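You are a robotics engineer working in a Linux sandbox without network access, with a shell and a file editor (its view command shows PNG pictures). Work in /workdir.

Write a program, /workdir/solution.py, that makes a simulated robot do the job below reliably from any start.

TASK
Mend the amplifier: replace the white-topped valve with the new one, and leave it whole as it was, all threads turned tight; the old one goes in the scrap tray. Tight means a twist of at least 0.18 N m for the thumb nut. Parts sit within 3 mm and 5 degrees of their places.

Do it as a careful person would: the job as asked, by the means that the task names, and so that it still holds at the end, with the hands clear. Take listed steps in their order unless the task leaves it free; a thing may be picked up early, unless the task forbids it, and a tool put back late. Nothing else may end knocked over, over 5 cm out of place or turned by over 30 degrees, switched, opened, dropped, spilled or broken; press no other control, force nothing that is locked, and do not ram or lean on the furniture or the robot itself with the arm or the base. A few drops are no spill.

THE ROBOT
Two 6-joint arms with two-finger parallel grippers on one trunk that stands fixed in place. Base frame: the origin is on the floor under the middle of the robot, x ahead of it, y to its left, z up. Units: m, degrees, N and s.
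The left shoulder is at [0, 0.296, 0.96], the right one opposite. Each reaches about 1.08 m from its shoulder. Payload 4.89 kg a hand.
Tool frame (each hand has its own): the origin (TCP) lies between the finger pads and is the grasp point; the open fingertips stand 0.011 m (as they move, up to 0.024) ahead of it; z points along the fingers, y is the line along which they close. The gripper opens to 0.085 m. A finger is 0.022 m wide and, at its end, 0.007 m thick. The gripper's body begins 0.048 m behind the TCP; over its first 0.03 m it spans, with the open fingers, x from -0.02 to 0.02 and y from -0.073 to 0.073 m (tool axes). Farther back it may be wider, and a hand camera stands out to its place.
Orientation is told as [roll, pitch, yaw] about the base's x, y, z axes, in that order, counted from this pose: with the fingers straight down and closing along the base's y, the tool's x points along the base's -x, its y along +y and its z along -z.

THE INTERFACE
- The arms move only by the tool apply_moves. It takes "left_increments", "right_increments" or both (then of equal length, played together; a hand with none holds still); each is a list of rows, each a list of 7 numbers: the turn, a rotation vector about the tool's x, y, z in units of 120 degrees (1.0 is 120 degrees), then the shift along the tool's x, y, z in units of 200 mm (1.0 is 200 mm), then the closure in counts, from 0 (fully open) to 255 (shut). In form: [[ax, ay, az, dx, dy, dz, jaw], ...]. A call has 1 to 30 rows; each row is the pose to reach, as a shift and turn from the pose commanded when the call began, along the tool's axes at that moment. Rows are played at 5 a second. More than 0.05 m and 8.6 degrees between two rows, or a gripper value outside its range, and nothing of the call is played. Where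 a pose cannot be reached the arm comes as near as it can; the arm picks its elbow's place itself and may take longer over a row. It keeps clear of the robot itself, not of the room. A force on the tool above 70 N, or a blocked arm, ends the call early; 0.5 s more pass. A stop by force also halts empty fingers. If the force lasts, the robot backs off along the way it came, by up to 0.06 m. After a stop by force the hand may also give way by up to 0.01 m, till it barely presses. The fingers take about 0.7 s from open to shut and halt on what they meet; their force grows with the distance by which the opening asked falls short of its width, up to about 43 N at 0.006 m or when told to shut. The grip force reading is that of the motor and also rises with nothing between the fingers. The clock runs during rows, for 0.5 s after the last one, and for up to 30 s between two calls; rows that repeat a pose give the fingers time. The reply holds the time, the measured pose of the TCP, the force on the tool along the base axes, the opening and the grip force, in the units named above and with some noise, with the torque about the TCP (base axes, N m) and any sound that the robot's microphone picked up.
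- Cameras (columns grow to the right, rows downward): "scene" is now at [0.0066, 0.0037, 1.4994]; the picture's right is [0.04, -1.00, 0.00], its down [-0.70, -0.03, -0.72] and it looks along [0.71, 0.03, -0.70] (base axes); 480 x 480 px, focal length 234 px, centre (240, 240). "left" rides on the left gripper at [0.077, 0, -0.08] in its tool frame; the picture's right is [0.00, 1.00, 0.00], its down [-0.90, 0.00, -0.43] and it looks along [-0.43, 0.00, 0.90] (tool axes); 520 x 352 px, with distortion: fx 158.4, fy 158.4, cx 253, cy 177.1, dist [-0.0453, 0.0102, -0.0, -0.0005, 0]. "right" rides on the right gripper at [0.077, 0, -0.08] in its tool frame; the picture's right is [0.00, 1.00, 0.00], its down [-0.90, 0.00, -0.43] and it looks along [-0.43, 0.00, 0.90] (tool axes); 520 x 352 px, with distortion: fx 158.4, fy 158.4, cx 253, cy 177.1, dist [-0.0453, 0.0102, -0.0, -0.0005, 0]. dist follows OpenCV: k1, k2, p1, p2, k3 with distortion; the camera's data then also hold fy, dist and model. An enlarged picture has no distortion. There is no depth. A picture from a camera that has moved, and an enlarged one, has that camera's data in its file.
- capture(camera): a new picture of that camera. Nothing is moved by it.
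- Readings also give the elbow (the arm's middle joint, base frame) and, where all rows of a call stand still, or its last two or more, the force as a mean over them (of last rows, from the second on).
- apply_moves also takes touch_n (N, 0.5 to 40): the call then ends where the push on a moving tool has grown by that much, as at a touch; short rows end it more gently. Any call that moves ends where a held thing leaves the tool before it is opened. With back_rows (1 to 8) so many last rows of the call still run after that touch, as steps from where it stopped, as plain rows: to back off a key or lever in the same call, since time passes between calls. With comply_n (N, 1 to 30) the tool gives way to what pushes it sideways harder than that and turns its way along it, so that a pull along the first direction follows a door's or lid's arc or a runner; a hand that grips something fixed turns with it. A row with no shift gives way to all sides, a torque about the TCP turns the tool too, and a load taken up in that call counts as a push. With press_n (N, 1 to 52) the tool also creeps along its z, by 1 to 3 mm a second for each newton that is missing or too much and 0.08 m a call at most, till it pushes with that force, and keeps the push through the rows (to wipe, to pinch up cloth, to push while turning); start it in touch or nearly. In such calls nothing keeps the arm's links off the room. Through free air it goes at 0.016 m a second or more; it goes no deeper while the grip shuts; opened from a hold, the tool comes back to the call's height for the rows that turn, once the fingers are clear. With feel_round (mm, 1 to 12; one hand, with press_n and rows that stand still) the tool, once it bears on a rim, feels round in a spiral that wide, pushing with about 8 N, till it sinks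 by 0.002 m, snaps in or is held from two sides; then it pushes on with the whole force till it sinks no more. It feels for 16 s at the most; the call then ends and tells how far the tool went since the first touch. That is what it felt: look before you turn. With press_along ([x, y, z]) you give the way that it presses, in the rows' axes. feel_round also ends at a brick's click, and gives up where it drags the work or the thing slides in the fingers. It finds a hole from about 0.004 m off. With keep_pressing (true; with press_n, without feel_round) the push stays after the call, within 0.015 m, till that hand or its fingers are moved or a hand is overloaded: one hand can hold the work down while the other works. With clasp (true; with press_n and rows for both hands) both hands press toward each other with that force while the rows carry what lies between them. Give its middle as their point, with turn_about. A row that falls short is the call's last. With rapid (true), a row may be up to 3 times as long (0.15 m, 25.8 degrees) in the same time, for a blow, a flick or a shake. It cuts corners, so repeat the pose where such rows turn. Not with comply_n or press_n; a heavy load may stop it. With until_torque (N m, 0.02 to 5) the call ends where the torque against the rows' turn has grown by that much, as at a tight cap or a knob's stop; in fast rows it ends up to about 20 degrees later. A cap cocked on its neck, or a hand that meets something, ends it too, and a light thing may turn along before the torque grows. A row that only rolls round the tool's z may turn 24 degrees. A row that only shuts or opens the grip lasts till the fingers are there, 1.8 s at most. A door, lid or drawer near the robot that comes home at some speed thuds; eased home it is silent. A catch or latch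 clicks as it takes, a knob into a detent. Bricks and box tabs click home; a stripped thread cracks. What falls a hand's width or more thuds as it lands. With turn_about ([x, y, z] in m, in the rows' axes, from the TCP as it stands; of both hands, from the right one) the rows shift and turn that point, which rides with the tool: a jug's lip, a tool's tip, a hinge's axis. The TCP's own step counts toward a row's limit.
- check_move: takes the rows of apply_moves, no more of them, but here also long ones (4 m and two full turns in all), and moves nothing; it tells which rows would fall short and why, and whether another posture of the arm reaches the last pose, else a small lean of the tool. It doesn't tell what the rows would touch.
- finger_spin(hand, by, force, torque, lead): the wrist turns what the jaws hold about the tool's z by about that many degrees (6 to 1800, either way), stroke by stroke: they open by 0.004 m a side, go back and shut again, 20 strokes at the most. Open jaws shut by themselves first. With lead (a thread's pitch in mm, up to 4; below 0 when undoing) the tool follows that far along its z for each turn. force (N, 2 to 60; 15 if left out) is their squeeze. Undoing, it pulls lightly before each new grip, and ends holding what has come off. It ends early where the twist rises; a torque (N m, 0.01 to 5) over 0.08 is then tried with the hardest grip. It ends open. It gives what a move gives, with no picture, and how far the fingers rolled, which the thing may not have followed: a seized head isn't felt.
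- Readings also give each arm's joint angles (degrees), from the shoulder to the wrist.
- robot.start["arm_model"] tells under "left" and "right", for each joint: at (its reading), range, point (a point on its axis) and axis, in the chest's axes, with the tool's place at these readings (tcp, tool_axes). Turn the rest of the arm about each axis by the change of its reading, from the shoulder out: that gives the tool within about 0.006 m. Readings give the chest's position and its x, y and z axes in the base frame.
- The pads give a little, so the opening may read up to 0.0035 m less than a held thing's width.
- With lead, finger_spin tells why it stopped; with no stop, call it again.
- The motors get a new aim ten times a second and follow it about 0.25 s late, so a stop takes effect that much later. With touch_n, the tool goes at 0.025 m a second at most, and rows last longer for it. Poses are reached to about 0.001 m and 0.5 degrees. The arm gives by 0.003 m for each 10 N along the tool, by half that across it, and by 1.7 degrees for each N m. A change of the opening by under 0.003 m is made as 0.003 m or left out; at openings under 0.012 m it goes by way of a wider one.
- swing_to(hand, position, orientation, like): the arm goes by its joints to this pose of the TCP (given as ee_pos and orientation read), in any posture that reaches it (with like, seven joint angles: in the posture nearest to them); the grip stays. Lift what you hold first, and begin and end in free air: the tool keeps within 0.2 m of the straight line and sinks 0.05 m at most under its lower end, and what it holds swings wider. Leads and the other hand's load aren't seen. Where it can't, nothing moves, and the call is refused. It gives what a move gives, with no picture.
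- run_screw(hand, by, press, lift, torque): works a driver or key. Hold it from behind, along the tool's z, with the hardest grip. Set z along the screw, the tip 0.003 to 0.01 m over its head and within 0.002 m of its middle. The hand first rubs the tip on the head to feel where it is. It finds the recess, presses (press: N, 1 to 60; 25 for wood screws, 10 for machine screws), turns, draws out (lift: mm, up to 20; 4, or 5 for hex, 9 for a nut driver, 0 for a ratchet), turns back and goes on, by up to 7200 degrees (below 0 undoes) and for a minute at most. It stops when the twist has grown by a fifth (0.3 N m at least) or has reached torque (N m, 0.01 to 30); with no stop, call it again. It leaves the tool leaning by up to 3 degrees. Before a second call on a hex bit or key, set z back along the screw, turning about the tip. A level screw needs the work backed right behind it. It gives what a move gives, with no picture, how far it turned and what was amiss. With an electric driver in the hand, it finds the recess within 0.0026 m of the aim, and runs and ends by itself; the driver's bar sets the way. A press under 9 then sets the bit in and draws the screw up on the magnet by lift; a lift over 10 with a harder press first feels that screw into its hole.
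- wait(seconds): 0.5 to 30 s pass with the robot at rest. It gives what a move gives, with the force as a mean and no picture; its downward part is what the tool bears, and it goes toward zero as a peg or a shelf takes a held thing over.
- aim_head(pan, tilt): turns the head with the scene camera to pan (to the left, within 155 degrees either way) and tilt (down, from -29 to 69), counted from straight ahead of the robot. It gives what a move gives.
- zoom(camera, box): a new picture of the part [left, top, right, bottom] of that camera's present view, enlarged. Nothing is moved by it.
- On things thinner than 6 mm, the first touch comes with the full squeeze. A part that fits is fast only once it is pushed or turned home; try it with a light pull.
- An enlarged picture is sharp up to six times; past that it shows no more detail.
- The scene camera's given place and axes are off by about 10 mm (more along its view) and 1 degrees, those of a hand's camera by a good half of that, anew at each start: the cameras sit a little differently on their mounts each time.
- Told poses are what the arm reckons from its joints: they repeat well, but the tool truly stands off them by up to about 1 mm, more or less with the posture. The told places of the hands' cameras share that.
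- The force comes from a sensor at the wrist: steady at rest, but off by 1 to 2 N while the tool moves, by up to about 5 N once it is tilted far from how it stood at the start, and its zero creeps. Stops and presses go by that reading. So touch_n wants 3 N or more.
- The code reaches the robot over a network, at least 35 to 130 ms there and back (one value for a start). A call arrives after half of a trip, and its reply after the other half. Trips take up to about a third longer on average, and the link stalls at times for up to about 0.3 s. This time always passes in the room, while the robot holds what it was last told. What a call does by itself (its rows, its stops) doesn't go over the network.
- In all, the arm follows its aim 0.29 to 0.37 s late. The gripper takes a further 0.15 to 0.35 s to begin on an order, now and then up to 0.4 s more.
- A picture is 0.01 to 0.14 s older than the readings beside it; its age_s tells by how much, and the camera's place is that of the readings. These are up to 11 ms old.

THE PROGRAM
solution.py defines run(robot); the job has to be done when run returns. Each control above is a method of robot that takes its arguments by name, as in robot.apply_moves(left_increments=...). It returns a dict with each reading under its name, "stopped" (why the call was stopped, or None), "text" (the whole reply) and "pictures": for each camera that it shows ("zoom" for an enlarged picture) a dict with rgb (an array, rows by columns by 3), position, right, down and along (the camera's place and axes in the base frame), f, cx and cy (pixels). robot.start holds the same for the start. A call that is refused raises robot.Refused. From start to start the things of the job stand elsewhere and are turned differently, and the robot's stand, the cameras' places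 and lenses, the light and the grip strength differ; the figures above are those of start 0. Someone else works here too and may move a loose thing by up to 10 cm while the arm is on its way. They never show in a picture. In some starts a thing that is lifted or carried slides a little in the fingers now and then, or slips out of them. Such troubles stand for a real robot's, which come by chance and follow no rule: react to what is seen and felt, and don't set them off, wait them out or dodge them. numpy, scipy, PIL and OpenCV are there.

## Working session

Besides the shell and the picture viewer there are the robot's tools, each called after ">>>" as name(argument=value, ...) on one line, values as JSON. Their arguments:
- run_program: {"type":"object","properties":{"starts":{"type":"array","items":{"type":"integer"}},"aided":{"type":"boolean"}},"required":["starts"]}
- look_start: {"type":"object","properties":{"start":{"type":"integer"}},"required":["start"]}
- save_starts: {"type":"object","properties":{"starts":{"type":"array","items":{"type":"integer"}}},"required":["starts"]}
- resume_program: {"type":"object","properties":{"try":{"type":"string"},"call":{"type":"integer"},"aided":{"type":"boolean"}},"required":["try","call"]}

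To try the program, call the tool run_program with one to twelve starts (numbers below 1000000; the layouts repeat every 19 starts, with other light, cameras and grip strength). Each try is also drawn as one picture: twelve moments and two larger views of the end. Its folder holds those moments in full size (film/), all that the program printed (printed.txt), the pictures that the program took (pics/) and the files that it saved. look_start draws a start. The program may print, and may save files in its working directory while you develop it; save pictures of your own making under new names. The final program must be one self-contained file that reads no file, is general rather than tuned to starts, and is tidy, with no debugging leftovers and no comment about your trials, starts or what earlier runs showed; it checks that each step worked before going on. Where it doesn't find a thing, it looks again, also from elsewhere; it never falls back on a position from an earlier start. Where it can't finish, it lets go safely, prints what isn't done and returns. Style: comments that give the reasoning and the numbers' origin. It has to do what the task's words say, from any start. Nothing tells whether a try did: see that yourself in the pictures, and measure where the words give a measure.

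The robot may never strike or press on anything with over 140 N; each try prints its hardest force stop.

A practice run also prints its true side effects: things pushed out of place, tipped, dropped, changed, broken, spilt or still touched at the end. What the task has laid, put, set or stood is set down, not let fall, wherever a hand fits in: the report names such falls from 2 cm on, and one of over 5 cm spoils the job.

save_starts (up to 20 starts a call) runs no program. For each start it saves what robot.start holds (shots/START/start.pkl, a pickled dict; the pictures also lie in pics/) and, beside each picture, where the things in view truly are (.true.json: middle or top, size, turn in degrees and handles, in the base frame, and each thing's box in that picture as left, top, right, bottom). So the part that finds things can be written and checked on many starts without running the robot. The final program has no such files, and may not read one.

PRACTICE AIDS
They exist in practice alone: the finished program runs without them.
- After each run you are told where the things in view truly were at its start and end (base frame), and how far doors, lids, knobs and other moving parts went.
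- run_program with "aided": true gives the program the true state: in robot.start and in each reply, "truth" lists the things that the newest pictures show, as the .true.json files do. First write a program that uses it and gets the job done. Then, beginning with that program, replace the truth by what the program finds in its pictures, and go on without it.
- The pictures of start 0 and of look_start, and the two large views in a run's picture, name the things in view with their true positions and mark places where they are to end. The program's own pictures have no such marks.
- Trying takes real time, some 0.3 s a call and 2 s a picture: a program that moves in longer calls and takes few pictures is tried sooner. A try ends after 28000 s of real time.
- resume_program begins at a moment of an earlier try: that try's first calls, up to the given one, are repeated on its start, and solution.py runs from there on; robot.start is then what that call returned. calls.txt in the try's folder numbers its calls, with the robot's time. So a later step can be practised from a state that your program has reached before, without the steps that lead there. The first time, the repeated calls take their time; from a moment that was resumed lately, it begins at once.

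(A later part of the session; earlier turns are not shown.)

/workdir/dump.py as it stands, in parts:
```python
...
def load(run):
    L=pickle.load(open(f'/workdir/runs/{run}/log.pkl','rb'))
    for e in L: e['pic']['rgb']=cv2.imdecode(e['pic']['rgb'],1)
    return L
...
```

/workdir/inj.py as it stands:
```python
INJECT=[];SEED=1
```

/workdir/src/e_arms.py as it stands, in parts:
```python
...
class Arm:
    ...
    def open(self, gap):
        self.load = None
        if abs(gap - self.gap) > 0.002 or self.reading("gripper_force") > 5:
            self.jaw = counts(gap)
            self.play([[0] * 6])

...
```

>>> run_program(starts=[186,187,188,189,190,191,192,193,194,195,196,197])

```text
start 186: the program ran to its end; ended at 431 s after 217 calls; force stops 0; side effects: none; picture: runs/057_start186/film.png
truly, at the start (base frame, m): guitar amplifier middle [0.711, -0.137, 0.926], turned -103.0 degrees; valve cage middle [0.691, -0.133, 0.948], turned -103.0 degrees; brown output valve middle [0.681, -0.175, 0.934], turned -103.0 degrees; new valve middle [0.739, 0.084, 0.904], turned -89.0 degrees; thumb nut middle [0.691, -0.133, 0.998], turned -103.0 degrees; white-topped valve middle [0.7, -0.091, 0.937], turned -103.0 degrees; scrap top [0.698, 0.21, 0.854], turned -86.0 degrees; scrap tray middle [0.698, 0.21, 0.865], turned -86.0 degrees
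truly, at the end (base frame, m): guitar amplifier middle [0.711, -0.137, 0.926], turned -103.0 degrees; valve cage middle [0.692, -0.132, 0.948], turned -103.0 degrees; brown output valve middle [0.682, -0.175, 0.934], turned -103.0 degrees; new valve middle [0.7, -0.091, 0.937], turned -103.0 degrees; thumb nut middle [0.691, -0.133, 0.998], turned -113.0 degrees; white-topped valve middle [0.694, 0.211, 0.87], turned 94.0 degrees; scrap top [0.698, 0.21, 0.854], turned -86.0 degrees
truly, parts that move: tuner power key slides from 0 (shut) to 2 (open) mm: -0 at the start, -0 to -0 on the way, -0 at the end; low e string tuning key turns from -3600 (shut) to 1080 (open) degrees: 0 at the start, 0 to 0 on the way, 0 at the end; a string tuning key turns from -3600 (shut) to 1080 (open) degrees: 0 at the start, 0 to 0 on the way, 0 at the end; d string tuning key turns from -3600 (shut) to 1080 (open) degrees: 0 at the start, 0 to 0 on the way, 0 at the end
The amplifier is mended.

start 187: the program ran to its end; ended at 457 s after 222 calls; force stops 0; side effects: none; picture: runs/057_start187/film.png
truly, at the start (base frame, m): guitar amplifier middle [0.726, -0.029, 0.926], turned -73.0 degrees; valve cage middle [0.706, -0.035, 0.948], turned -73.0 degrees; brown output valve middle [0.718, -0.076, 0.934], turned -73.0 degrees; new valve middle [0.767, 0.179, 0.904], turned -58.0 degrees; thumb nut middle [0.706, -0.035, 0.998], turned -73.0 degrees; white-topped valve middle [0.694, 0.006, 0.937], turned -73.0 degrees; scrap top [0.737, 0.404, 0.854], turned -108.0 degrees
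truly, at the end (base frame, m): guitar amplifier middle [0.726, -0.029, 0.926], turned -73.0 degrees; valve cage middle [0.705, -0.035, 0.948], turned -74.0 degrees; brown output valve middle [0.718, -0.076, 0.934], turned -73.0 degrees; new valve middle [0.694, 0.006, 0.937], turned -73.0 degrees; thumb nut middle [0.706, -0.035, 0.998], turned -61.0 degrees; white-topped valve middle [0.738, 0.405, 0.87], turned 71.0 degrees; scrap top [0.737, 0.404, 0.854], turned -108.0 degrees
truly, parts that move: tuner power key slides from 0 (shut) to 2 (open) mm: -0 at the start, -0 to -0 on the way, -0 at the end; low e string tuning key turns from -3600 (shut) to 1080 (open) degrees: 0 at the start, 0 to 0 on the way, 0 at the end; a string tuning key turns from -3600 (shut) to 1080 (open) degrees: 0 at the start, 0 to 0 on the way, 0 at the end; d string tuning key turns from -3600 (shut) to 1080 (open) degrees: 0 at the start, 0 to 0 on the way, 0 at the end
The amplifier is mended.

start 188: the program ran to its end; ended at 463 s after 232 calls; force stops 0; side effects: none; picture: runs/057_start188/film.png
truly, at the start (base frame, m): guitar amplifier middle [0.704, -0.223, 0.926], turned -98.0 degrees; valve cage middle [0.683, -0.22, 0.948], turned -98.0 degrees; brown output valve middle [0.677, -0.263, 0.934], turned -98.0 degrees; new valve middle [0.773, -0.027, 0.904], turned -111.0 degrees; thumb nut middle [0.683, -0.22, 0.998], turned -98.0 degrees; white-topped valve middle [0.689, -0.178, 0.937], turned -98.0 degrees; scrap top [0.669, 0.232, 0.854], turned -71.0 degrees
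truly, at the end (base frame, m): guitar amplifier middle [0.704, -0.223, 0.926], turned -98.0 degrees; valve cage middle [0.684, -0.22, 0.948], turned -98.0 degrees; brown output valve middle [0.677, -0.263, 0.934], turned -98.0 degrees; new valve middle [0.688, -0.178, 0.937], turned -98.0 degrees; thumb nut middle [0.683, -0.22, 0.998], turned -114.0 degrees; white-topped valve middle [0.669, 0.229, 0.87], turned 109.0 degrees; scrap top [0.669, 0.232, 0.854], turned -71.0 degrees
truly, parts that move: tuner power key slides from 0 (shut) to 2 (open) mm: -0 at the start, -0 to -0 on the way, -0 at the end; low e string tuning key turns from -3600 (shut) to 1080 (open) degrees: 0 at the start, 0 to 0 on the way, 0 at the end; a string tuning key turns from -3600 (shut) to 1080 (open) degrees: 0 at the start, 0 to 0 on the way, 0 at the end; d string tuning key turns from -3600 (shut) to 1080 (open) degrees: 0 at the start, 0 to 0 on the way, 0 at the end
The amplifier is mended.

start 189: the program ran to its end; ended at 474 s after 237 calls; force stops 0; side effects: none; picture: runs/057_start189/film.png
truly, at the start (base frame, m): guitar amplifier middle [0.496, -0.204, 0.926], turned -75.0 degrees; valve cage middle [0.475, -0.209, 0.948], turned -75.0 degrees; brown output valve middle [0.486, -0.251, 0.934], turned -75.0 degrees; new valve middle [0.403, 0.058, 0.904], turned -82.0 degrees; thumb nut middle [0.475, -0.209, 0.998], turned -75.0 degrees; white-topped valve middle [0.464, -0.168, 0.937], turned -75.0 degrees; scrap top [0.546, 0.202, 0.854], turned -86.0 degrees; valve holder middle [0.403, 0.058, 0.861], turned -82.0 degrees
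truly, at the end (base frame, m): guitar amplifier middle [0.495, -0.204, 0.926], turned -75.0 degrees; valve cage middle [0.475, -0.208, 0.948], turned -76.0 degrees; brown output valve middle [0.486, -0.251, 0.934], turned -75.0 degrees; new valve middle [0.464, -0.168, 0.937], turned -75.0 degrees; thumb nut middle [0.475, -0.209, 0.998], turned -94.0 degrees; white-topped valve middle [0.543, 0.198, 0.87], turned 94.0 degrees; scrap top [0.546, 0.202, 0.854], turned -86.0 degrees; scrap tray middle [0.546, 0.202, 0.865], turned -86.0 degrees
truly, parts that move: a string tuning key turns from -3600 (shut) to 1080 (open) degrees: 0 at the start, 0 to 0 on the way, 0 at the end; tuner power key slides from 0 (shut) to 2 (open) mm: -0 at the start, -0 to -0 on the way, -0 at the end; low e string tuning key turns from -3600 (shut) to 1080 (open) degrees: 0 at the start, 0 to 0 on the way, 0 at the end; d string tuning key turns from -3600 (shut) to 1080 (open) degrees: 0 at the start, 0 to 0 on the way, 0 at the end
The amplifier is mended.

start 190: the program ran to its end; ended at 453 s after 225 calls; force stops 0; side effects: none; picture: runs/057_start190/film.png
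truly, at the start (base frame, m): guitar amplifier middle [0.753, -0.168, 0.926], turned -87.0 degrees; valve cage middle [0.732, -0.169, 0.948], turned -87.0 degrees; brown output valve middle [0.734, -0.212, 0.934], turned -87.0 degrees; new valve middle [0.702, 0.025, 0.904], turned -98.0 degrees; thumb nut middle [0.732, -0.169, 0.998], turned -87.0 degrees; white-topped valve middle [0.73, -0.126, 0.937], turned -87.0 degrees; scrap top [0.781, 0.16, 0.854], turned -71.0 degrees; valve holder middle [0.702, 0.025, 0.861], turned -98.0 degrees
truly, at the end (base frame, m): guitar amplifier middle [0.753, -0.168, 0.926], turned -87.0 degrees; valve cage middle [0.732, -0.169, 0.948], turned -87.0 degrees; brown output valve middle [0.734, -0.212, 0.934], turned -87.0 degrees; new valve middle [0.73, -0.126, 0.937], turned -87.0 degrees; thumb nut middle [0.732, -0.169, 0.998], turned -153.0 degrees; white-topped valve middle [0.784, 0.161, 0.87], turned 109.0 degrees; scrap top [0.781, 0.16, 0.854], turned -71.0 degrees
truly, parts that move: a string tuning key turns from -3600 (shut) to 1080 (open) degrees: 0 at the start, 0 to 0 on the way, 0 at the end; d string tuning key turns from -3600 (shut) to 1080 (open) degrees: 0 at the start, 0 to 0 on the way, 0 at the end; tuner power key slides from 0 (shut) to 2 (open) mm: -0 at the start, -0 to -0 on the way, -0 at the end; low e string tuning key turns from -3600 (shut) to 1080 (open) degrees: 0 at the start, 0 to 0 on the way, 0 at the end
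The amplifier is mended.

start 191: the program ran to its end; ended at 446 s after 220 calls; force stops 0; side effects: none; picture: runs/057_start191/film.png
truly, at the start (base frame, m): guitar amplifier middle [0.633, -0.173, 0.926], turned -93.0 degrees; valve cage middle [0.612, -0.172, 0.948], turned -93.0 degrees; brown output valve middle [0.61, -0.214, 0.934], turned -93.0 degrees; new valve middle [0.606, 0.125, 0.904], turned -72.0 degrees; thumb nut middle [0.612, -0.172, 0.998], turned -93.0 degrees; white-topped valve middle [0.614, -0.129, 0.937], turned -93.0 degrees; scrap top [0.623, 0.242, 0.854], turned -84.0 degrees; valve holder middle [0.606, 0.125, 0.861], turned -72.0 degrees; scrap tray middle [0.623, 0.242, 0.865], turned -84.0 degrees
truly, at the end (base frame, m): guitar amplifier middle [0.633, -0.173, 0.926], turned -93.0 degrees; valve cage middle [0.613, -0.171, 0.948], turned -93.0 degrees; brown output valve middle [0.61, -0.214, 0.934], turned -93.0 degrees; new valve middle [0.614, -0.129, 0.937], turned -93.0 degrees; thumb nut middle [0.612, -0.172, 0.998], turned 130.0 degrees; white-topped valve middle [0.62, 0.242, 0.87], turned 96.0 degrees; scrap top [0.623, 0.242, 0.854], turned -84.0 degrees; scrap tray middle [0.623, 0.242, 0.865], turned -84.0 degrees
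truly, parts that move: tuner power key slides from 0 (shut) to 2 (open) mm: -0 at the start, -0 to -0 on the way, -0 at the end; a string tuning key turns from -3600 (shut) to 1080 (open) degrees: 0 at the start, 0 to 0 on the way, 0 at the end; d string tuning key turns from -3600 (shut) to 1080 (open) degrees: 0 at the start, 0 to 0 on the way, 0 at the end; low e string tuning key turns from -3600 (shut) to 1080 (open) degrees: 0 at the start, 0 to 0 on the way, 0 at the end
The amplifier is mended.

start 192: the program ran to its end; ended at 434 s after 223 calls; force stops 0; side effects: none; picture: runs/057_start192/film.png
truly, at the start (base frame, m): guitar amplifier middle [0.637, -0.14, 0.926], turned -78.0 degrees; valve cage middle [0.617, -0.145, 0.948], turned -78.0 degrees; brown output valve middle [0.626, -0.187, 0.934], turned -78.0 degrees; new valve middle [0.78, 0.091, 0.904], turned -94.0 degrees; thumb nut middle [0.617, -0.145, 0.998], turned -78.0 degrees; white-topped valve middle [0.608, -0.103, 0.937], turned -78.0 degrees; scrap top [0.677, 0.293, 0.854], turned -120.0 degrees
truly, at the end (base frame, m): guitar amplifier middle [0.637, -0.14, 0.926], turned -78.0 degrees; valve cage middle [0.617, -0.144, 0.948], turned -78.0 degrees; brown output valve middle [0.626, -0.187, 0.934], turned -78.0 degrees; new valve middle [0.607, -0.103, 0.937], turned -78.0 degrees; thumb nut middle [0.617, -0.145, 0.998], turned -101.0 degrees; white-topped valve middle [0.674, 0.293, 0.87], turned 60.0 degrees; scrap top [0.677, 0.293, 0.854], turned -120.0 degrees
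truly, parts that move: tuner power key slides from 0 (shut) to 2 (open) mm: -0 at the start, -0 to -0 on the way, -0 at the end; low e string tuning key turns from -3600 (shut) to 1080 (open) degrees: 0 at the start, 0 to 0 on the way, 0 at the end; a string tuning key turns from -3600 (shut) to 1080 (open) degrees: 0 at the start, 0 to 0 on the way, 0 at the end; d string tuning key turns from -3600 (shut) to 1080 (open) degrees: 0 at the start, 0 to 0 on the way, 0 at the end
The amplifier is mended.

start 193: the program ran to its end; ended at 446 s after 212 calls; force stops 0; side effects: none; picture: runs/057_start193/film.png
truly, at the start (base frame, m): guitar amplifier middle [0.678, -0.069, 0.926], turned -114.0 degrees; valve cage middle [0.659, -0.061, 0.948], turned -114.0 degrees; brown output valve middle [0.642, -0.1, 0.934], turned -114.0 degrees; new valve middle [0.667, 0.138, 0.904], turned -82.0 degrees; thumb nut middle [0.659, -0.061, 0.998], turned -114.0 degrees; white-topped valve middle [0.676, -0.021, 0.937], turned -114.0 degrees; scrap top [0.746, 0.277, 0.854], turned -78.0 degrees; valve holder middle [0.667, 0.138, 0.861], turned -82.0 degrees; scrap tray middle [0.746, 0.277, 0.865], turned -78.0 degrees
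truly, at the end (base frame, m): guitar amplifier middle [0.678, -0.069, 0.926], turned -114.0 degrees; valve cage middle [0.659, -0.06, 0.948], turned -114.0 degrees; brown output valve middle [0.642, -0.1, 0.934], turned -114.0 degrees; new valve middle [0.676, -0.021, 0.937], turned -114.0 degrees; thumb nut middle [0.659, -0.061, 1.004], turned -69.0 degrees; white-topped valve middle [0.748, 0.275, 0.87], turned 102.0 degrees; scrap top [0.746, 0.277, 0.854], turned -78.0 degrees
truly, parts that move: a string tuning key turns from -3600 (shut) to 1080 (open) degrees: 0 at the start, 0 to 0 on the way, 0 at the end; d string tuning key turns from -3600 (shut) to 1080 (open) degrees: 0 at the start, 0 to 0 on the way, 0 at the end; tuner power key slides from 0 (shut) to 2 (open) mm: -0 at the start, -0 to -0 on the way, -0 at the end; low e string tuning key turns from -3600 (shut) to 1080 (open) degrees: 0 at the start, 0 to 0 on the way, 0 at the end
Stopped, because the nut is not to be seen. Not done: put the nut back and tighten it.

start 194: the program ran to its end; ended at 425 s after 218 calls; force stops 0; side effects: none; picture: runs/057_start194/film.png
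truly, at the start (base frame, m): guitar amplifier middle [0.65, 0.373, 0.926], turned -49.0 degrees; valve cage middle [0.634, 0.359, 0.948], turned -49.0 degrees; brown output valve middle [0.663, 0.327, 0.934], turned -49.0 degrees; new valve middle [0.497, 0.485, 0.904], turned -47.0 degrees; thumb nut middle [0.634, 0.359, 0.998], turned -49.0 degrees; white-topped valve middle [0.606, 0.392, 0.937], turned -49.0 degrees; scrap top [0.283, 0.646, 0.854], turned -35.0 degrees
truly, at the end (base frame, m): guitar amplifier middle [0.65, 0.373, 0.926], turned -49.0 degrees; valve cage middle [0.635, 0.359, 0.948], turned -49.0 degrees; brown output valve middle [0.663, 0.327, 0.934], turned -49.0 degrees; new valve middle [0.606, 0.392, 0.937], turned -49.0 degrees; thumb nut middle [0.634, 0.359, 0.998], turned -85.0 degrees; white-topped valve middle [0.282, 0.648, 0.87], turned -36.0 degrees; scrap top [0.283, 0.646, 0.854], turned -35.0 degrees; valve holder middle [0.497, 0.485, 0.861], turned -47.0 degrees
truly, parts that move: a string tuning key turns from -3600 (shut) to 1080 (open) degrees: 0 at the start, 0 to 0 on the way, 0 at the end; tuner power key slides from 0 (shut) to 2 (open) mm: -0 at the start, -0 to -0 on the way, -0 at the end; d string tuning key turns from -3600 (shut) to 1080 (open) degrees: 0 at the start, 0 to 0 on the way, 0 at the end; low e string tuning key turns from -3600 (shut) to 1080 (open) degrees: 0 at the start, 0 to 0 on the way, 0 at the end
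The amplifier is mended.

start 195: the program ran to its end; ended at 429 s after 225 calls; force stops 0; side effects: none; picture: runs/057_start195/film.png
truly, at the start (base frame, m): guitar amplifier middle [0.651, -0.058, 0.926], turned -77.0 degrees; valve cage middle [0.63, -0.063, 0.948], turned -77.0 degrees; brown output valve middle [0.64, -0.105, 0.934], turned -77.0 degrees; new valve middle [0.601, 0.135, 0.904], turned -114.0 degrees; thumb nut middle [0.63, -0.063, 0.998], turned -77.0 degrees; white-topped valve middle [0.62, -0.021, 0.937], turned -77.0 degrees; scrap top [0.623, 0.297, 0.854], turned -71.0 degrees; scrap tray middle [0.623, 0.297, 0.865], turned -71.0 degrees; valve holder middle [0.601, 0.135, 0.861], turned -114.0 degrees
truly, at the end (base frame, m): guitar amplifier middle [0.65, -0.058, 0.926], turned -77.0 degrees; valve cage middle [0.631, -0.063, 0.948], turned -77.0 degrees; brown output valve middle [0.64, -0.105, 0.934], turned -77.0 degrees; new valve middle [0.62, -0.021, 0.937], turned -77.0 degrees; thumb nut middle [0.63, -0.063, 0.998], turned -130.0 degrees; white-topped valve middle [0.618, 0.298, 0.87], turned 109.0 degrees; scrap top [0.623, 0.297, 0.854], turned -71.0 degrees; scrap tray middle [0.623, 0.297, 0.865], turned -71.0 degrees
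truly, parts that move: a string tuning key turns from -3600 (shut) to 1080 (open) degrees: 0 at the start, 0 to 0 on the way, 0 at the end; d string tuning key turns from -3600 (shut) to 1080 (open) degrees: 0 at the start, 0 to 0 on the way, 0 at the end; tuner power key slides from 0 (shut) to 2 (open) mm: -0 at the start, -0 to -0 on the way, -0 at the end; low e string tuning key turns from -3600 (shut) to 1080 (open) degrees: 0 at the start, 0 to 0 on the way, 0 at the end
The amplifier is mended.

start 196: the program ran to its end; ended at 433 s after 224 calls; force stops 0; side effects: none; picture: runs/057_start196/film.png
truly, at the start (base frame, m): guitar amplifier middle [0.758, -0.148, 0.926], turned -78.0 degrees; valve cage middle [0.738, -0.153, 0.948], turned -78.0 degrees; brown output valve middle [0.747, -0.195, 0.934], turned -78.0 degrees; new valve middle [0.771, 0.058, 0.904], turned -97.0 degrees; thumb nut middle [0.738, -0.153, 0.998], turned -78.0 degrees; white-topped valve middle [0.729, -0.11, 0.937], turned -78.0 degrees; scrap top [0.761, 0.17, 0.854], turned -101.0 degrees
truly, at the end (base frame, m): guitar amplifier middle [0.758, -0.148, 0.926], turned -78.0 degrees; valve cage middle [0.738, -0.152, 0.948], turned -78.0 degrees; brown output valve middle [0.747, -0.195, 0.934], turned -78.0 degrees; new valve middle [0.729, -0.11, 0.937], turned -78.0 degrees; thumb nut middle [0.738, -0.153, 0.998], turned -113.0 degrees; white-topped valve middle [0.757, 0.171, 0.87], turned 69.0 degrees; scrap top [0.761, 0.17, 0.854], turned -101.0 degrees
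truly, parts that move: a string tuning key turns from -3600 (shut) to 1080 (open) degrees: 0 at the start, 0 to 0 on the way, 0 at the end; d string tuning key turns from -3600 (shut) to 1080 (open) degrees: 0 at the start, 0 to 0 on the way, 0 at the end; tuner power key slides from 0 (shut) to 2 (open) mm: -0 at the start, -0 to -0 on the way, -0 at the end; low e string tuning key turns from -3600 (shut) to 1080 (open) degrees: 0 at the start, 0 to 0 on the way, 0 at the end
The amplifier is mended.

start 197: the program ran to its end; ended at 235 s after 119 calls; force stops 0; side effects: none; picture: runs/057_start197/film.png
truly, at the start (base frame, m): guitar amplifier middle [0.731, -0.193, 0.926], turned -120.0 degrees; valve cage middle [0.713, -0.182, 0.948], turned -120.0 degrees; brown output valve middle [0.692, -0.22, 0.934], turned -120.0 degrees; new valve middle [0.801, 0.091, 0.904], turned -100.0 degrees; thumb nut middle [0.713, -0.182, 0.998], turned -120.0 degrees; white-topped valve middle [0.735, -0.145, 0.937], turned -120.0 degrees; scrap top [0.762, 0.239, 0.854], turned -63.0 degrees
truly, at the end (base frame, m): guitar amplifier middle [0.731, -0.193, 0.926], turned -120.0 degrees; valve cage middle [0.76, -0.509, 0.893], turned -90.0 degrees; brown output valve middle [0.692, -0.22, 0.934], turned -120.0 degrees; new valve middle [0.801, 0.091, 0.904], turned -100.0 degrees; thumb nut middle [0.665, -0.431, 0.857], turned 84.0 degrees; white-topped valve middle [0.762, 0.234, 0.87], turned 117.0 degrees; scrap top [0.762, 0.239, 0.854], turned -63.0 degrees
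truly, parts that move: a string tuning key turns from -3600 (shut) to 1080 (open) degrees: 0 at the start, 0 to 0 on the way, 0 at the end; d string tuning key turns from -3600 (shut) to 1080 (open) degrees: 0 at the start, 0 to 0 on the way, 0 at the end; tuner power key slides from 0 (shut) to 2 (open) mm: -0 at the start, -0 to -0 on the way, -0 at the end
Stopped, because the left hand does not reach the new valve. Not done: fit the new valve; put the cage back; put the nut back and tighten it.
```

```bash
cd /workdir && python3 build.py inj.py dev.py && tail -45 runs/057_start193/calls.txt | awk '{printf "%s:%s:%s ", $1,$2,substr($4,1,5)}'; echo; tail -22 runs/057_start197/calls.txt | awk '{printf "%s:%s:%s ", $1,$2,substr($4,1,5)}'
```

```text
2030 lines
168:314.5:zoom 169:315.6:apply 170:317.1:apply 171:323.9:apply 172:328.7:apply 173:330.1:apply 174:335.5:apply 175:336.9:apply 176:337.0:zoom 177:339.7:apply 178:339.8:zoom 179:342.2:apply 180:342.2:zoom 181:346.4:apply 182:346.5:zoom 183:349.5:apply 184:349.6:zoom 185:351.6:apply 186:351.7:zoom 187:354.6:apply 188:354.7:zoom 189:359.7:apply 190:359.8:zoom 191:363.2:apply 192:363.3:zoom 193:366.3:apply 194:366.4:zoom 195:399.4:apply 196:399.5:zoom 197:402.5:apply 198:402.6:zoom 199:412.0:apply 200:412.1:zoom 201:415.1:apply 202:415.2:zoom 203:424.0:apply 204:424.1:zoom 205:428.4:apply 206:428.5:zoom 207:431.6:apply 208:431.7:zoom 209:439.2:apply 210:440.4:apply 211:441.9:apply 212:445.7:apply 
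98:192.9:zoom 99:193.2:zoom 100:193.3:zoom 101:195.6:apply 102:197.3:apply 103:197.4:zoom 104:198.4:apply 105:201.4:apply 106:201.4:zoom 107:203.6:apply 108:206.7:apply 109:213.5:apply 110:215.4:apply 111:215.5:zoom 112:220.7:apply 113:222.0:apply 114:223.8:apply 115:223.8:zoom 116:225.5:apply 117:231.9:apply 118:233.4:apply 119:234.5:apply 
```

>>> run_program(starts=[193,197])

```text
start 193: the program ran to its end; ended at 444 s after 222 calls; force stops 0; side effects: none; picture: runs/058_start193/film.png
truly, at the start (base frame, m): guitar amplifier middle [0.678, -0.069, 0.926], turned -114.0 degrees; valve cage middle [0.659, -0.061, 0.948], turned -114.0 degrees; brown output valve middle [0.642, -0.1, 0.934], turned -114.0 degrees; new valve middle [0.667, 0.138, 0.904], turned -82.0 degrees; thumb nut middle [0.659, -0.061, 0.998], turned -114.0 degrees; white-topped valve middle [0.676, -0.021, 0.937], turned -114.0 degrees; scrap top [0.746, 0.277, 0.854], turned -78.0 degrees; valve holder middle [0.667, 0.138, 0.861], turned -82.0 degrees; scrap tray middle [0.746, 0.277, 0.865], turned -78.0 degrees
truly, at the end (base frame, m): guitar amplifier middle [0.678, -0.069, 0.926], turned -114.0 degrees; valve cage middle [0.66, -0.06, 0.948], turned -114.0 degrees; brown output valve middle [0.642, -0.1, 0.934], turned -114.0 degrees; new valve middle [0.676, -0.021, 0.937], turned -114.0 degrees; thumb nut middle [0.659, -0.061, 0.998], turned -175.0 degrees; white-topped valve middle [0.747, 0.278, 0.87], turned 101.0 degrees; scrap top [0.746, 0.277, 0.854], turned -78.0 degrees
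truly, parts that move: a string tuning key turns from -3600 (shut) to 1080 (open) degrees: 0 at the start, 0 to 0 on the way, 0 at the end; d string tuning key turns from -3600 (shut) to 1080 (open) degrees: 0 at the start, 0 to 0 on the way, 0 at the end; tuner power key slides from 0 (shut) to 2 (open) mm: -0 at the start, -0 to -0 on the way, -0 at the end; low e string tuning key turns from -3600 (shut) to 1080 (open) degrees: 0 at the start, 0 to 0 on the way, 0 at the end
The amplifier is mended.
time 444.0

start 197: the program ran to its end; ended at 544 s after 278 calls; force stops 0; side effects: none; picture: runs/058_start197/film.png
truly, at the start (base frame, m): guitar amplifier middle [0.731, -0.193, 0.926], turned -120.0 degrees; valve cage middle [0.713, -0.182, 0.948], turned -120.0 degrees; brown output valve middle [0.692, -0.22, 0.934], turned -120.0 degrees; new valve middle [0.801, 0.091, 0.904], turned -100.0 degrees; thumb nut middle [0.713, -0.182, 0.998], turned -120.0 degrees; white-topped valve middle [0.735, -0.145, 0.937], turned -120.0 degrees; scrap top [0.762, 0.239, 0.854], turned -63.0 degrees
truly, at the end (base frame, m): guitar amplifier middle [0.731, -0.193, 0.926], turned -120.0 degrees; valve cage middle [0.714, -0.182, 0.948], turned -120.0 degrees; brown output valve middle [0.692, -0.22, 0.934], turned -120.0 degrees; new valve middle [0.734, -0.145, 0.937], turned -120.0 degrees; thumb nut middle [0.713, -0.182, 0.998], turned 91.0 degrees; white-topped valve middle [0.765, 0.235, 0.87], turned 118.0 degrees; scrap top [0.762, 0.239, 0.854], turned -63.0 degrees
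truly, parts that move: a string tuning key turns from -3600 (shut) to 1080 (open) degrees: 0 at the start, 0 to 0 on the way, 0 at the end; d string tuning key turns from -3600 (shut) to 1080 (open) degrees: 0 at the start, 0 to 0 on the way, 0 at the end; tuner power key slides from 0 (shut) to 2 (open) mm: -0 at the start, -0 to -0 on the way, -0 at the end; low e string tuning key turns from -3600 (shut) to 1080 (open) degrees: 0 at the start, 0 to 0 on the way, 0 at the end
273.7 put_cage_back/seat_cage/carry_cage ['heard: thud', 'stopped in row 13 (right hand): the held thing left the tool; the commanded']
340.7 put_nut_back/start_nut/carry_nut ['stopped in row 5 (right hand): the held thing left the tool; the commanded ']
The amplifier is mended.
time 544.4
```

```bash
cd /workdir && cat > solution.py <<'E'
def run(robot):
    s=robot.start
    print([l for l in s['text'].split('\n') if not l.startswith(('left','chest','head','right_elbow','right_joint'))], s['stopped'])
E
sed -n 160,176p runs/057_start193/calls.txt | awk '{printf "%s:%s:%s ", $1,$2,substr($4,1,5)}'; ls runs/057_start193/pics | tail -32 | tr '\n' ' '; echo; ls runs/057_start197/pics | tail -12 | tr '\n' ' '
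```

```text
160:302.4:apply 161:304.1:apply 162:304.2:zoom 163:306.1:apply 164:310.3:apply 165:310.4:zoom 166:311.4:apply 167:314.4:apply 168:314.5:zoom 169:315.6:apply 170:317.1:apply 171:323.9:apply 172:328.7:apply 173:330.1:apply 174:335.5:apply 175:336.9:apply 176:337.0:zoom 213_zoom.json 213_zoom.png 216_zoom.json 216_zoom.png 218_zoom.json 218_zoom.png 220_zoom.json 220_zoom.png 222_zoom.json 222_zoom.png 224_zoom.json 224_zoom.png 226_zoom.json 226_zoom.png 229_zoom.json 229_zoom.png 231_zoom.json 231_zoom.png 234_zoom.json 234_zoom.png 236_zoom.json 236_zoom.png 238_zoom.json 238_zoom.png 240_zoom.json 240_zoom.png 243_zoom.json 243_zoom.png 245_zoom.json 245_zoom.png 247_zoom.json 247_zoom.png 
124_zoom.json 124_zoom.png 125_zoom.json 125_zoom.png 129_zoom.json 129_zoom.png 132_zoom.json 132_zoom.png 138_zoom.json 138_zoom.png 143_zoom.json 143_zoom.png 
```

>>> resume_program(try="057_start193", call=173)

```text
start 193: the program ran to its end; ended at 330 s after 0 calls; force stops 0; side effects: none; picture: runs/059_start193/film.png
truly, at the start (base frame, m): guitar amplifier middle [0.678, -0.069, 0.926], turned -114.0 degrees; valve cage middle [0.659, -0.061, 0.948], turned -114.0 degrees; brown output valve middle [0.642, -0.1, 0.934], turned -114.0 degrees; new valve middle [0.667, 0.138, 0.904], turned -82.0 degrees; thumb nut middle [0.659, -0.061, 0.998], turned -114.0 degrees; white-topped valve middle [0.676, -0.021, 0.937], turned -114.0 degrees; scrap top [0.746, 0.277, 0.854], turned -78.0 degrees; valve holder middle [0.667, 0.138, 0.861], turned -82.0 degrees; scrap tray middle [0.746, 0.277, 0.865], turned -78.0 degrees
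truly, at the end (base frame, m): guitar amplifier middle [0.678, -0.069, 0.926], turned -114.0 degrees; valve cage middle [0.659, -0.06, 0.948], turned -114.0 degrees; brown output valve middle [0.642, -0.1, 0.934], turned -114.0 degrees; new valve middle [0.676, -0.021, 0.937], turned -114.0 degrees; thumb nut middle [0.659, -0.061, 1.004], turned -69.0 degrees; white-topped valve middle [0.748, 0.275, 0.87], turned 102.0 degrees; scrap top [0.746, 0.277, 0.854], turned -78.0 degrees; valve holder middle [0.667, 0.138, 0.861], turned -82.0 degrees; offcut dish middle [0.905, 0.02, 0.871], turned -90.0 degrees; guitar tuner middle [0.9, -0.18, 0.865], turned -90.0 degrees; guitar pick middle [0.859, -0.275, 0.857], turned -70.0 degrees; guitar pick middle [0.889, -0.306, 0.857], turned -30.0 degrees; scrap tray middle [0.746, 0.277, 0.865], turned -78.0 degrees; fret wire box middle [0.94, 0.23, 0.863], turned -93.0 degrees
['time_s: 330.1', 'right_ee_pos: [0.6587, -0.0599, 1.0381]', 'right_orientation: [-0.1, -0.2, 175.1]', 'right_ft_force: [0.0, -0.7, 0.5]', 'right_mean force: [-0.05, -0.67, 0.57]', 'right_ft_torque: [0.11, 0.0, -0.01]', 'right_finger_gap: 0.0424', 'right_gripper_force: 0.1', "right joints allow a turn about the tool's z of: [330.0, -20.0]"] None
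```

>>> resume_program(try="057_start193", call=172)

```text
start 193: the program ran to its end; ended at 329 s after 0 calls; force stops 0; side effects: none; picture: runs/060_start193/film.png
truly, at the start (base frame, m): guitar amplifier middle [0.678, -0.069, 0.926], turned -114.0 degrees; valve cage middle [0.659, -0.061, 0.948], turned -114.0 degrees; brown output valve middle [0.642, -0.1, 0.934], turned -114.0 degrees; new valve middle [0.667, 0.138, 0.904], turned -82.0 degrees; thumb nut middle [0.659, -0.061, 0.998], turned -114.0 degrees; white-topped valve middle [0.676, -0.021, 0.937], turned -114.0 degrees; scrap top [0.746, 0.277, 0.854], turned -78.0 degrees; valve holder middle [0.667, 0.138, 0.861], turned -82.0 degrees; scrap tray middle [0.746, 0.277, 0.865], turned -78.0 degrees
truly, at the end (base frame, m): guitar amplifier middle [0.678, -0.069, 0.926], turned -114.0 degrees; valve cage middle [0.659, -0.06, 0.948], turned -114.0 degrees; brown output valve middle [0.642, -0.1, 0.934], turned -114.0 degrees; new valve middle [0.676, -0.021, 0.937], turned -114.0 degrees; thumb nut middle [0.659, -0.061, 1.004], turned -69.0 degrees; white-topped valve middle [0.748, 0.275, 0.87], turned 102.0 degrees; scrap top [0.746, 0.277, 0.854], turned -78.0 degrees; valve holder middle [0.667, 0.138, 0.861], turned -82.0 degrees; offcut dish middle [0.905, 0.02, 0.871], turned -90.0 degrees; guitar tuner middle [0.9, -0.18, 0.865], turned -90.0 degrees; guitar pick middle [0.859, -0.275, 0.857], turned -70.0 degrees; guitar pick middle [0.889, -0.306, 0.857], turned -30.0 degrees; scrap tray middle [0.746, 0.277, 0.865], turned -78.0 degrees; fret wire box middle [0.94, 0.23, 0.863], turned -93.0 degrees
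['time_s: 328.7', 'right_ee_pos: [0.6588, -0.0598, 1.0381]', 'right_orientation: [-0.1, -0.2, 175.1]', 'right_ft_force: [0.0, -0.6, 0.4]', 'right_ft_torque: [0.11, 0.0, -0.01]', 'right_finger_gap: 0.0156', 'right_gripper_force: 0.1', "right joints allow a turn about the tool's z of: [330.0, -20.0]", 'stopped in row 19 (right hand): the held thing left the tool; the commanded pose is now the measured one'] stopped in row 19 (right hand): the held thing left the tool; the commanded pose is now the measured one
```

```bash
cd /workdir && python3 show.py 058_start193 move | grep -A8 "start_nut/carry" | cut -c1-200; ls runs/057_start193/pics | grep png | tail -24 | tr '\n' ' '
```

```text
224 320.6 start_nut/carry_nut r n30 [648.4 -99.4 1035.3] [-0.4 0.4 39.4] F[-0.5 -1.0 0.0] Tz0.0 g26.0/36   
225 325.2 start_nut/carry_nut r n19 [658.2 -59.9 1037.4] [-0.3 0.0 174.9] F[-0.2 -1.2 -0.3] Tz-0.02 g26.0/36   
228 326.5 start_nut r n2 [660.1 -61.3 1032.4] [0.3 -0.1 174.9] F[0.2 -1.5 -0.4] Tz-0.02 g26.0/36   
229 328.1 start_nut r n8 [659.5 -60.7 1028.4] [0.2 -0.1 174.9] F[-0.3 -0.2 0.3] Tz-0.01 g26.0/36 {'touch_n': 3.5} STOP 
230 332.8 start_nut r n20 [657.9 -60.7 1024.1] [-0.3 -0.2 19.7] F[2.2 -3.2 2.8] Tz0.02 g26.0/36 {'press_n': 4, 'until_torque': 0.2}  
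231 337.6 start_nut r n20 [659.0 -60.3 1023.6] [-0.1 -0.4 -135.0] F[-5.3 -0.8 3.7] Tz0.01 g25.6/36 {'press_n': 4, 'until_torque': 0.2}  
232 338.9 start_nut/is_threaded r n6 [659.0 -60.3 1023.6] [-0.3 -0.4 -135.5] F[-2.8 -0.8 0.9] Tz0.02 g25.6/36 {'touch_n': 4} STOP 
233 340.3 run_nut_down/stroke_start r n1 [659.9 -60.3 1023.6] [0.1 -0.1 -135.0] F[0.4 -0.9 0.0] Tz0.0 g36.7/0   
234 343.9 run_nut_down/stroke_start r n14 [659.9 -60.1 1023.4] [0.1 0.0 175.0] F[0.5 -1.1 0.2] Tz-0.01 g36.7/0   
235 344.9 run_nut_down/stroke_start r n1 [660.1 -60.1 1020.5] [0.1 0.0 174.8] F[0.5 -0.6 0.0] Tz0.0 g36.7/0   
177_zoom.png 180_zoom.png 185_zoom.png 188_zoom.png 196_zoom.png 199_zoom.png 202_zoom.png 211_zoom.png 213_zoom.png 216_zoom.png 218_zoom.png 220_zoom.png 222_zoom.png 224_zoom.png 226_zoom.png 229_zoom.png 231_zoom.png 234_zoom.png 236_zoom.png 238_zoom.png 240_zoom.png 243_zoom.png 245_zoom.png 247_zoom.png 
```

```bash
cd /workdir && sed -n '/^def resolve/,/^def [a-qs-z]/p' src/d_vision.py | head -80; python3 - <<'E'
import cv2,numpy as np,json
n=[213,216,218,220,222,224,226,229,231,234,236,238]
ims=[cv2.resize(cv2.imread(f'/workdir/runs/057_start193/pics/{k}_zoom.png'),(390,264)) for k in n]
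for k,i in zip(n,ims): cv2.putText(i,str(k),(5,20),0,0.7,(0,255,0),2)
cv2.imwrite('/workdir/v.png',np.vstack([np.hstack(ims[i:i+4]) for i in (0,4,8)]))
print(json.load(open('/workdir/runs/057_start193/pics/220_zoom.json')))
E
```

```text
def resolve(views, shape, guesses, radius, floor, twin, masks=(), tries=15, detailed=None, plausible=lambda _: True):
    """The best fit of a thing that may lie any way, but not sunk into the floor (a height).  Each guess
    is slid over each view (and over masks made from the views); so many tries that score best,
    at one place in all, are fitted to all.  The twin turns it into a pose with the same outline."""
    half = shape.bounds[1] - shape.middle

    def promise(lead):
        return sum(match.score for match in lead) - span(lead[0].pose.p, lead[-1].pose.p) / (12 * shape.grain)

    def finish(pose):
        found = fit(views, detailed or shape, pose, (0.002, 5), reach=0.0008)
        sunk = found.pose(shape.middle)[2] < floor + half.min() - 0.005
        return found if plausible(found.pose) and not sunk else Fit(pose, 0.0, -np.inf)

    fits = [Fit(guesses[0], 0.0, -np.inf)]
    for pictures in filter(None, (views, masks)):
        leads = [[search(view, shape, [guess], radius, shape.grain / 2) for view in pictures] for guess in guesses]
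        leads = [[matches[0] for matches in lead] for lead in leads if all(lead)]
        for lead in sorted(leads, key=promise, reverse=True)[:tries]:
            starts = [match.pose for match in lead]
            pose = fit(pictures, shape, starts[0], (1.5 * shape.grain, 15), starts, reach=shape.grain / 2).pose
            fits += [finish(pose), finish(pose @ twin)]
    for _ in range(3 if views else 0):      # a fit may have only the top right: rock it by 8 degrees about that
        best = max(fits, key=lambda found: found.support).pose
        top = Frame(best.R, best(shape.middle + upper_face(best) * half))
        rocks = [Frame(turn(np.radians(8) * axis), (0, 0, 0)) for axis in np.r_[np.eye(3), -np.eye(3)]]
        fits += [finish(top @ rock @ top.inverse @ best) for rock in rocks]
    return max(fits, key=lambda found: found.support)


def fit(views, shape, pose, freedom, starts=None, calibrate=False, reach=0.002):
{'position': [0.5825, -0.0473, 1.1417], 'right': [0.1601, 0.9871, -0.0027], 'down': [0.8905, -0.1432, 0.4318], 'along': [0.4258, -0.0715, -0.902], 'f': 616.1, 'cx': 259.6, 'cy': 139.2, 'age_s': 0.025}
```

View /workdir/v.png

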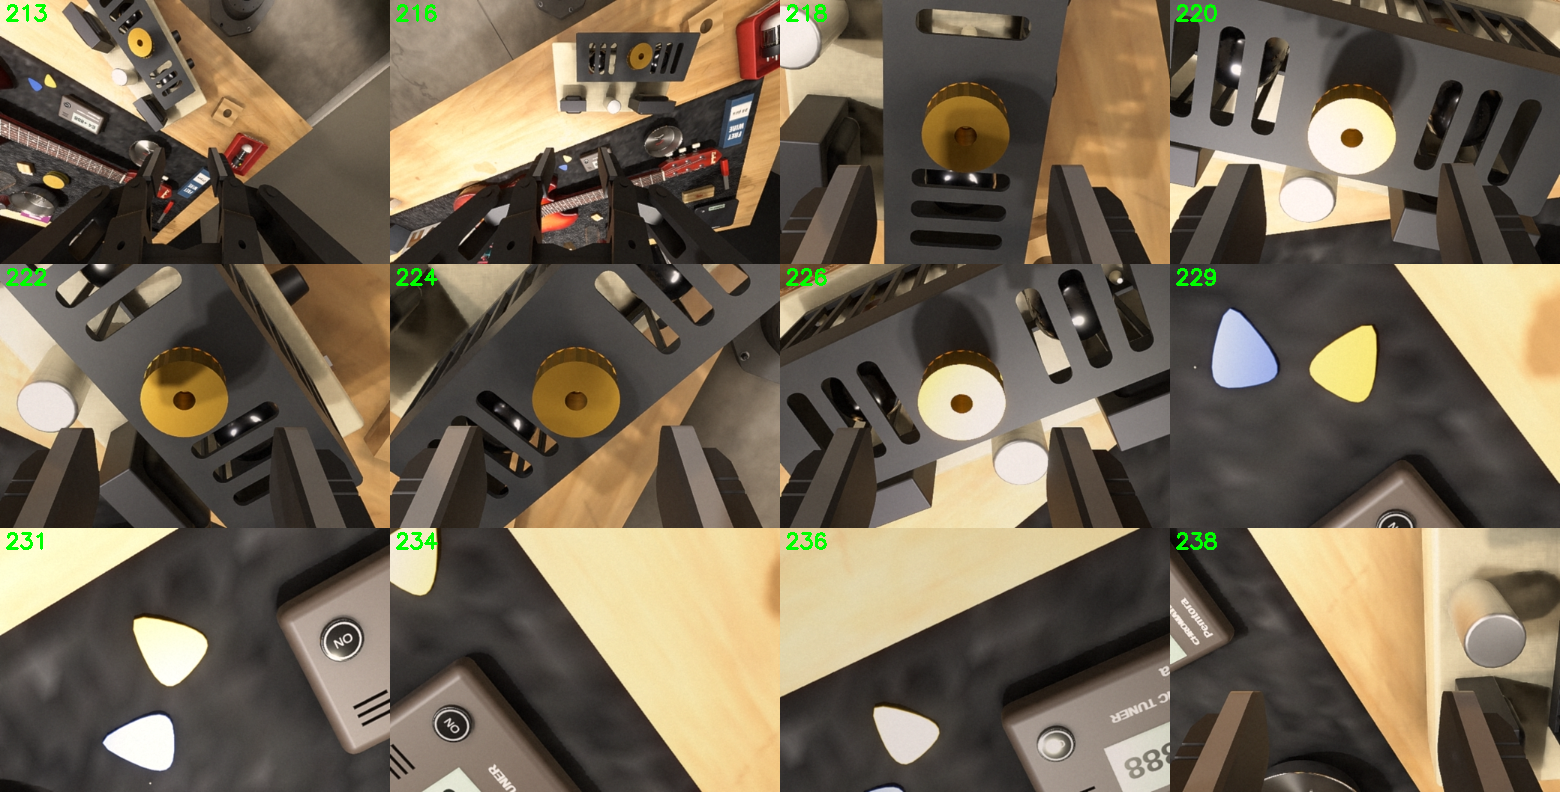

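>>> resume_program(try="057_start197", call=114)

```text
start 197: the program ran to its end; ended at 224 s after 0 calls; force stops 0; side effects: none; picture: runs/061_start197/film.png
truly, at the start (base frame, m): guitar amplifier middle [0.731, -0.193, 0.926], turned -120.0 degrees; valve cage middle [0.713, -0.182, 0.948], turned -120.0 degrees; brown output valve middle [0.692, -0.22, 0.934], turned -120.0 degrees; new valve middle [0.801, 0.091, 0.904], turned -100.0 degrees; thumb nut middle [0.713, -0.182, 0.998], turned -120.0 degrees; white-topped valve middle [0.735, -0.145, 0.937], turned -120.0 degrees; scrap top [0.762, 0.239, 0.854], turned -63.0 degrees
truly, at the end (base frame, m): guitar amplifier middle [0.731, -0.193, 0.926], turned -120.0 degrees; valve cage middle [0.76, -0.509, 0.893], turned -90.0 degrees; brown output valve middle [0.692, -0.22, 0.934], turned -120.0 degrees; new valve middle [0.801, 0.091, 0.904], turned -100.0 degrees; thumb nut middle [0.665, -0.431, 0.857], turned 84.0 degrees; white-topped valve middle [0.762, 0.234, 0.87], turned 117.0 degrees; scrap top [0.762, 0.239, 0.854], turned -63.0 degrees; scrap tray middle [0.762, 0.239, 0.865], turned -63.0 degrees; valve holder middle [0.801, 0.091, 0.861], turned -100.0 degrees; fret wire box middle [0.99, 0.18, 0.863], turned -93.0 degrees; offcut dish middle [0.955, -0.03, 0.871], turned -90.0 degrees
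['time_s: 223.8', 'right_ee_pos: [0.3999, -0.5014, 1.219]', 'right_orientation: [0.3, -0.2, 0.0]', 'right_ft_force: [-0.2, -1.0, -0.3]', 'right_ft_torque: [0.14, -0.03, 0.01]', 'right_finger_gap: 0.0796', 'right_gripper_force: 0.0'] None
```

```bash
cd /workdir && ls *.py | tr '\n' ' '; echo; cat res.py 2>/dev/null | head -30; python3 show.py 058_start197 all | grep -E "STATE|lay_in_tray|fit_new_valve/pick|spot" | head -30 | cut -c1-190; sed -n '/^class View/,/^def /p' src/d_vision.py | head -60
```

```text
aided1.py build.py clean_054.py dev.py dump.py ed.py ex1.py ex2.py ex3.py ex4.py ex5.py ex6.py ex7.py ex8.py ex9.py exa.py exb.py inj.py lib0.py lib1.py mock.py mont.py off.py ortho.py p1.py reach.py show.py solution.py summ.py t1.py t10.py t11.py t12.py t13.py t14.py t15.py t16.py t17.py t18.py t19.py t2.py t20.py t21.py t22.py t23.py t24.py t25.py t26.py t27.py t28.py t29.py t3.py t4.py t5.py t6.py t7.py t8.py t9.py 
29 23.5 survey/spot LOC s r0.55 s=0.93 d[45.5 417.6 -0.3] 57.6 tilt0.0 
31 23.5 survey/spot LOC s r0.015 s=0.92 d[5.2 2.2 -2.8] 57.7 tilt0.0 
33 23.5 survey/spot LOC s r0.55 s=0.47 d[87.8 271.8 -0.0] 22.2 tilt0.0 
35 23.5 survey/spot LOC s r0.015 s=0.68 d[0.8 -0.4 -0.1] 20.7 tilt0.0 
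36 32.4 choose_spots/bare_wood r n1 [608.2 -129.2 1067.6] [-0.1 -35.0 -29.9] F[0.8 -1.4 -0.1] Tz0.05 g42.0/0   
37 34.1 choose_spots/bare_wood/overlook/travel r n5 [721.1 -29.5 1101.3] [0.0 -14.9 -14.2] F[0.1 -0.5 0.4] Tz0.01 g42.0/0   
39 36.6 choose_spots/bare_wood/overlook/travel r n8 [716.3 -338.3 1100.6] [0.4 -0.3 -14.2] F[-0.3 -0.5 -1.0] Tz0.0 g42.0/0   
93 147.5 NOTE STATE 76 take_off_cage
108 174.7 NOTE STATE 88 scrap_old_valve
140 206.3 lay_in_tray l n30 [741.0 217.1 1020.5] [-0.2 49.5 -147.6] F[-1.8 -0.5 -0.5] Tz-0.08 g29.3/33   
141 208.2 lay_in_tray l n6 [742.1 224.6 916.0] [0.1 52.1 -152.2] F[-1.4 -0.4 -0.7] Tz-0.05 g29.3/33   
143 208.2 scrap_old_valve/lay_in_tray/watch/see LOC l r0.015 s=0.89 d[-1.1 3.5 -0.2] 0.0 tilt0.0 
144 213.7 lay_in_tray l n26 [742.5 224.5 876.7] [0.1 52.5 -152.2] F[-0.8 -0.5 -0.3] Tz-0.04 g29.3/33 {'touch_n': 3.5} STOP 
145 215.0 lay_in_tray l n1 [742.4 224.5 876.5] [0.1 51.9 -152.2] F[-1.5 -0.1 -0.8] Tz-0.08 g44.1/0   
146 216.7 lay_in_tray l n5 [742.2 224.6 976.6] [0.1 51.9 -152.1] F[-1.3 -0.5 -1.0] Tz-0.06 g44.1/0   
148 216.7 NOTE STATE 113 fit_new_valve
153 226.1 fit_new_valve/pick/watch/see LOC l r0.015 s=0.70 d[-2.9 2.5 -1.3] -0.2 tilt0.0 
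157 229.9 fit_new_valve/pick/see LOC l r0.008 s=0.67 d[0.2 -0.5 -0.5] -0.2 tilt0.0 
183 257.6 NOTE STATE 139 put_cage_back
197 273.7 NOTE STATE 149 find_cage
234 326.6 NOTE STATE 178 put_nut_back
246 340.7 NOTE STATE 187 find_nut
274 386.2 NOTE STATE 211 find_nut
class View:
    """An undistorted picture, its camera, and what stands in front of that camera."""

    def __init__(self, picture, mount, screens=()):
        self.rgb = np.asarray(picture["rgb"], np.float32)
        self.f, self.centre = picture["f"], np.array([picture["cx"], picture["cy"]]) - 0.5
        axes = np.array([picture["right"], picture["down"], picture["along"]]).T
        self.told = Frame(Rotation.from_matrix(axes).as_matrix(), picture["position"])
        self.mount = mount                  # the camera's own error: shift and turn, shared by its views
        self.screens = list(screens)        # (shape, pose) of things that may be in the way
        self.size = np.array(self.rgb.shape[1::-1])
        self.smooth = cv2.GaussianBlur(self.rgb, (0, 0), 1.0)
        self.maps = {}

    @property
    def camera(self):
        return self.told @ Frame(turn(self.mount[3:]), self.mount[:3])

    def pixels(self, local):
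        return self.centre + self.f * local[..., :2] / np.maximum(local[..., 2:], 1e-3)

    def project(self, points):
        return self.pixels(self.camera.inverse(points))

    def within(self, pixels):
        return ((pixels > 3) & (pixels < self.size - 4)).all(-1)

    def unscreened(self, points):
        eye, clear = self.camera.p, np.ones(len(points), bool)
        for shape, pose in self.screens:
            clear &= ~shape.hides(pose.inverse(eye), pose.inverse(points))
        return clear

    def shows(self, points):
        return self.within(self.project(points)) & self.unscreened(points)

    def colours(self, points):
        return sample(self.smooth, self.project(points)[None])[0]

    def is_dark(self, points):
        """Black paint shows under 0.45 of the picture's brightest parts, wood and cream 0.7 or more."""
        return np.percentile(self.colours(points)[:, 0], 30) < 0.56 * np.percentile(self.smooth[..., 0], 95)

    def brass(self):
        """How much each pixel looks like brass (0 to 1): its yellow exceeds its red by 0.8 or
        more, where wood's does by 0.55 at most.  The gleaming stripes of a knurl are filled in."""
        _, red, yellow = np.moveaxis(tones(self.smooth), -1, 0)
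        mask = np.clip((yellow - red - 0.65) / 0.25, 0, 1) * (red < 0.57 * yellow)     # redder is orange paint
        return cv2.morphologyEx(mask, cv2.MORPH_CLOSE, cv2.getStructuringElement(cv2.MORPH_ELLIPSE, (11, 11)))

    def only_brass(self):
        """The same view with brass light and all else dark."""
        view = copy(self)
        view.rgb = view.smooth = np.repeat(60 + 120 * self.brass()[..., None], 3, -1)
        view.maps = {}
        return view

    def votes_for_brass(self, points):
        """1 where a point shows next to brass, -0.5 where it does not, 0 where it is hidden or in a lamp's glare."""
        columns, rows = np.clip(self.project(points), 0, self.size - 1).astype(int).T
```

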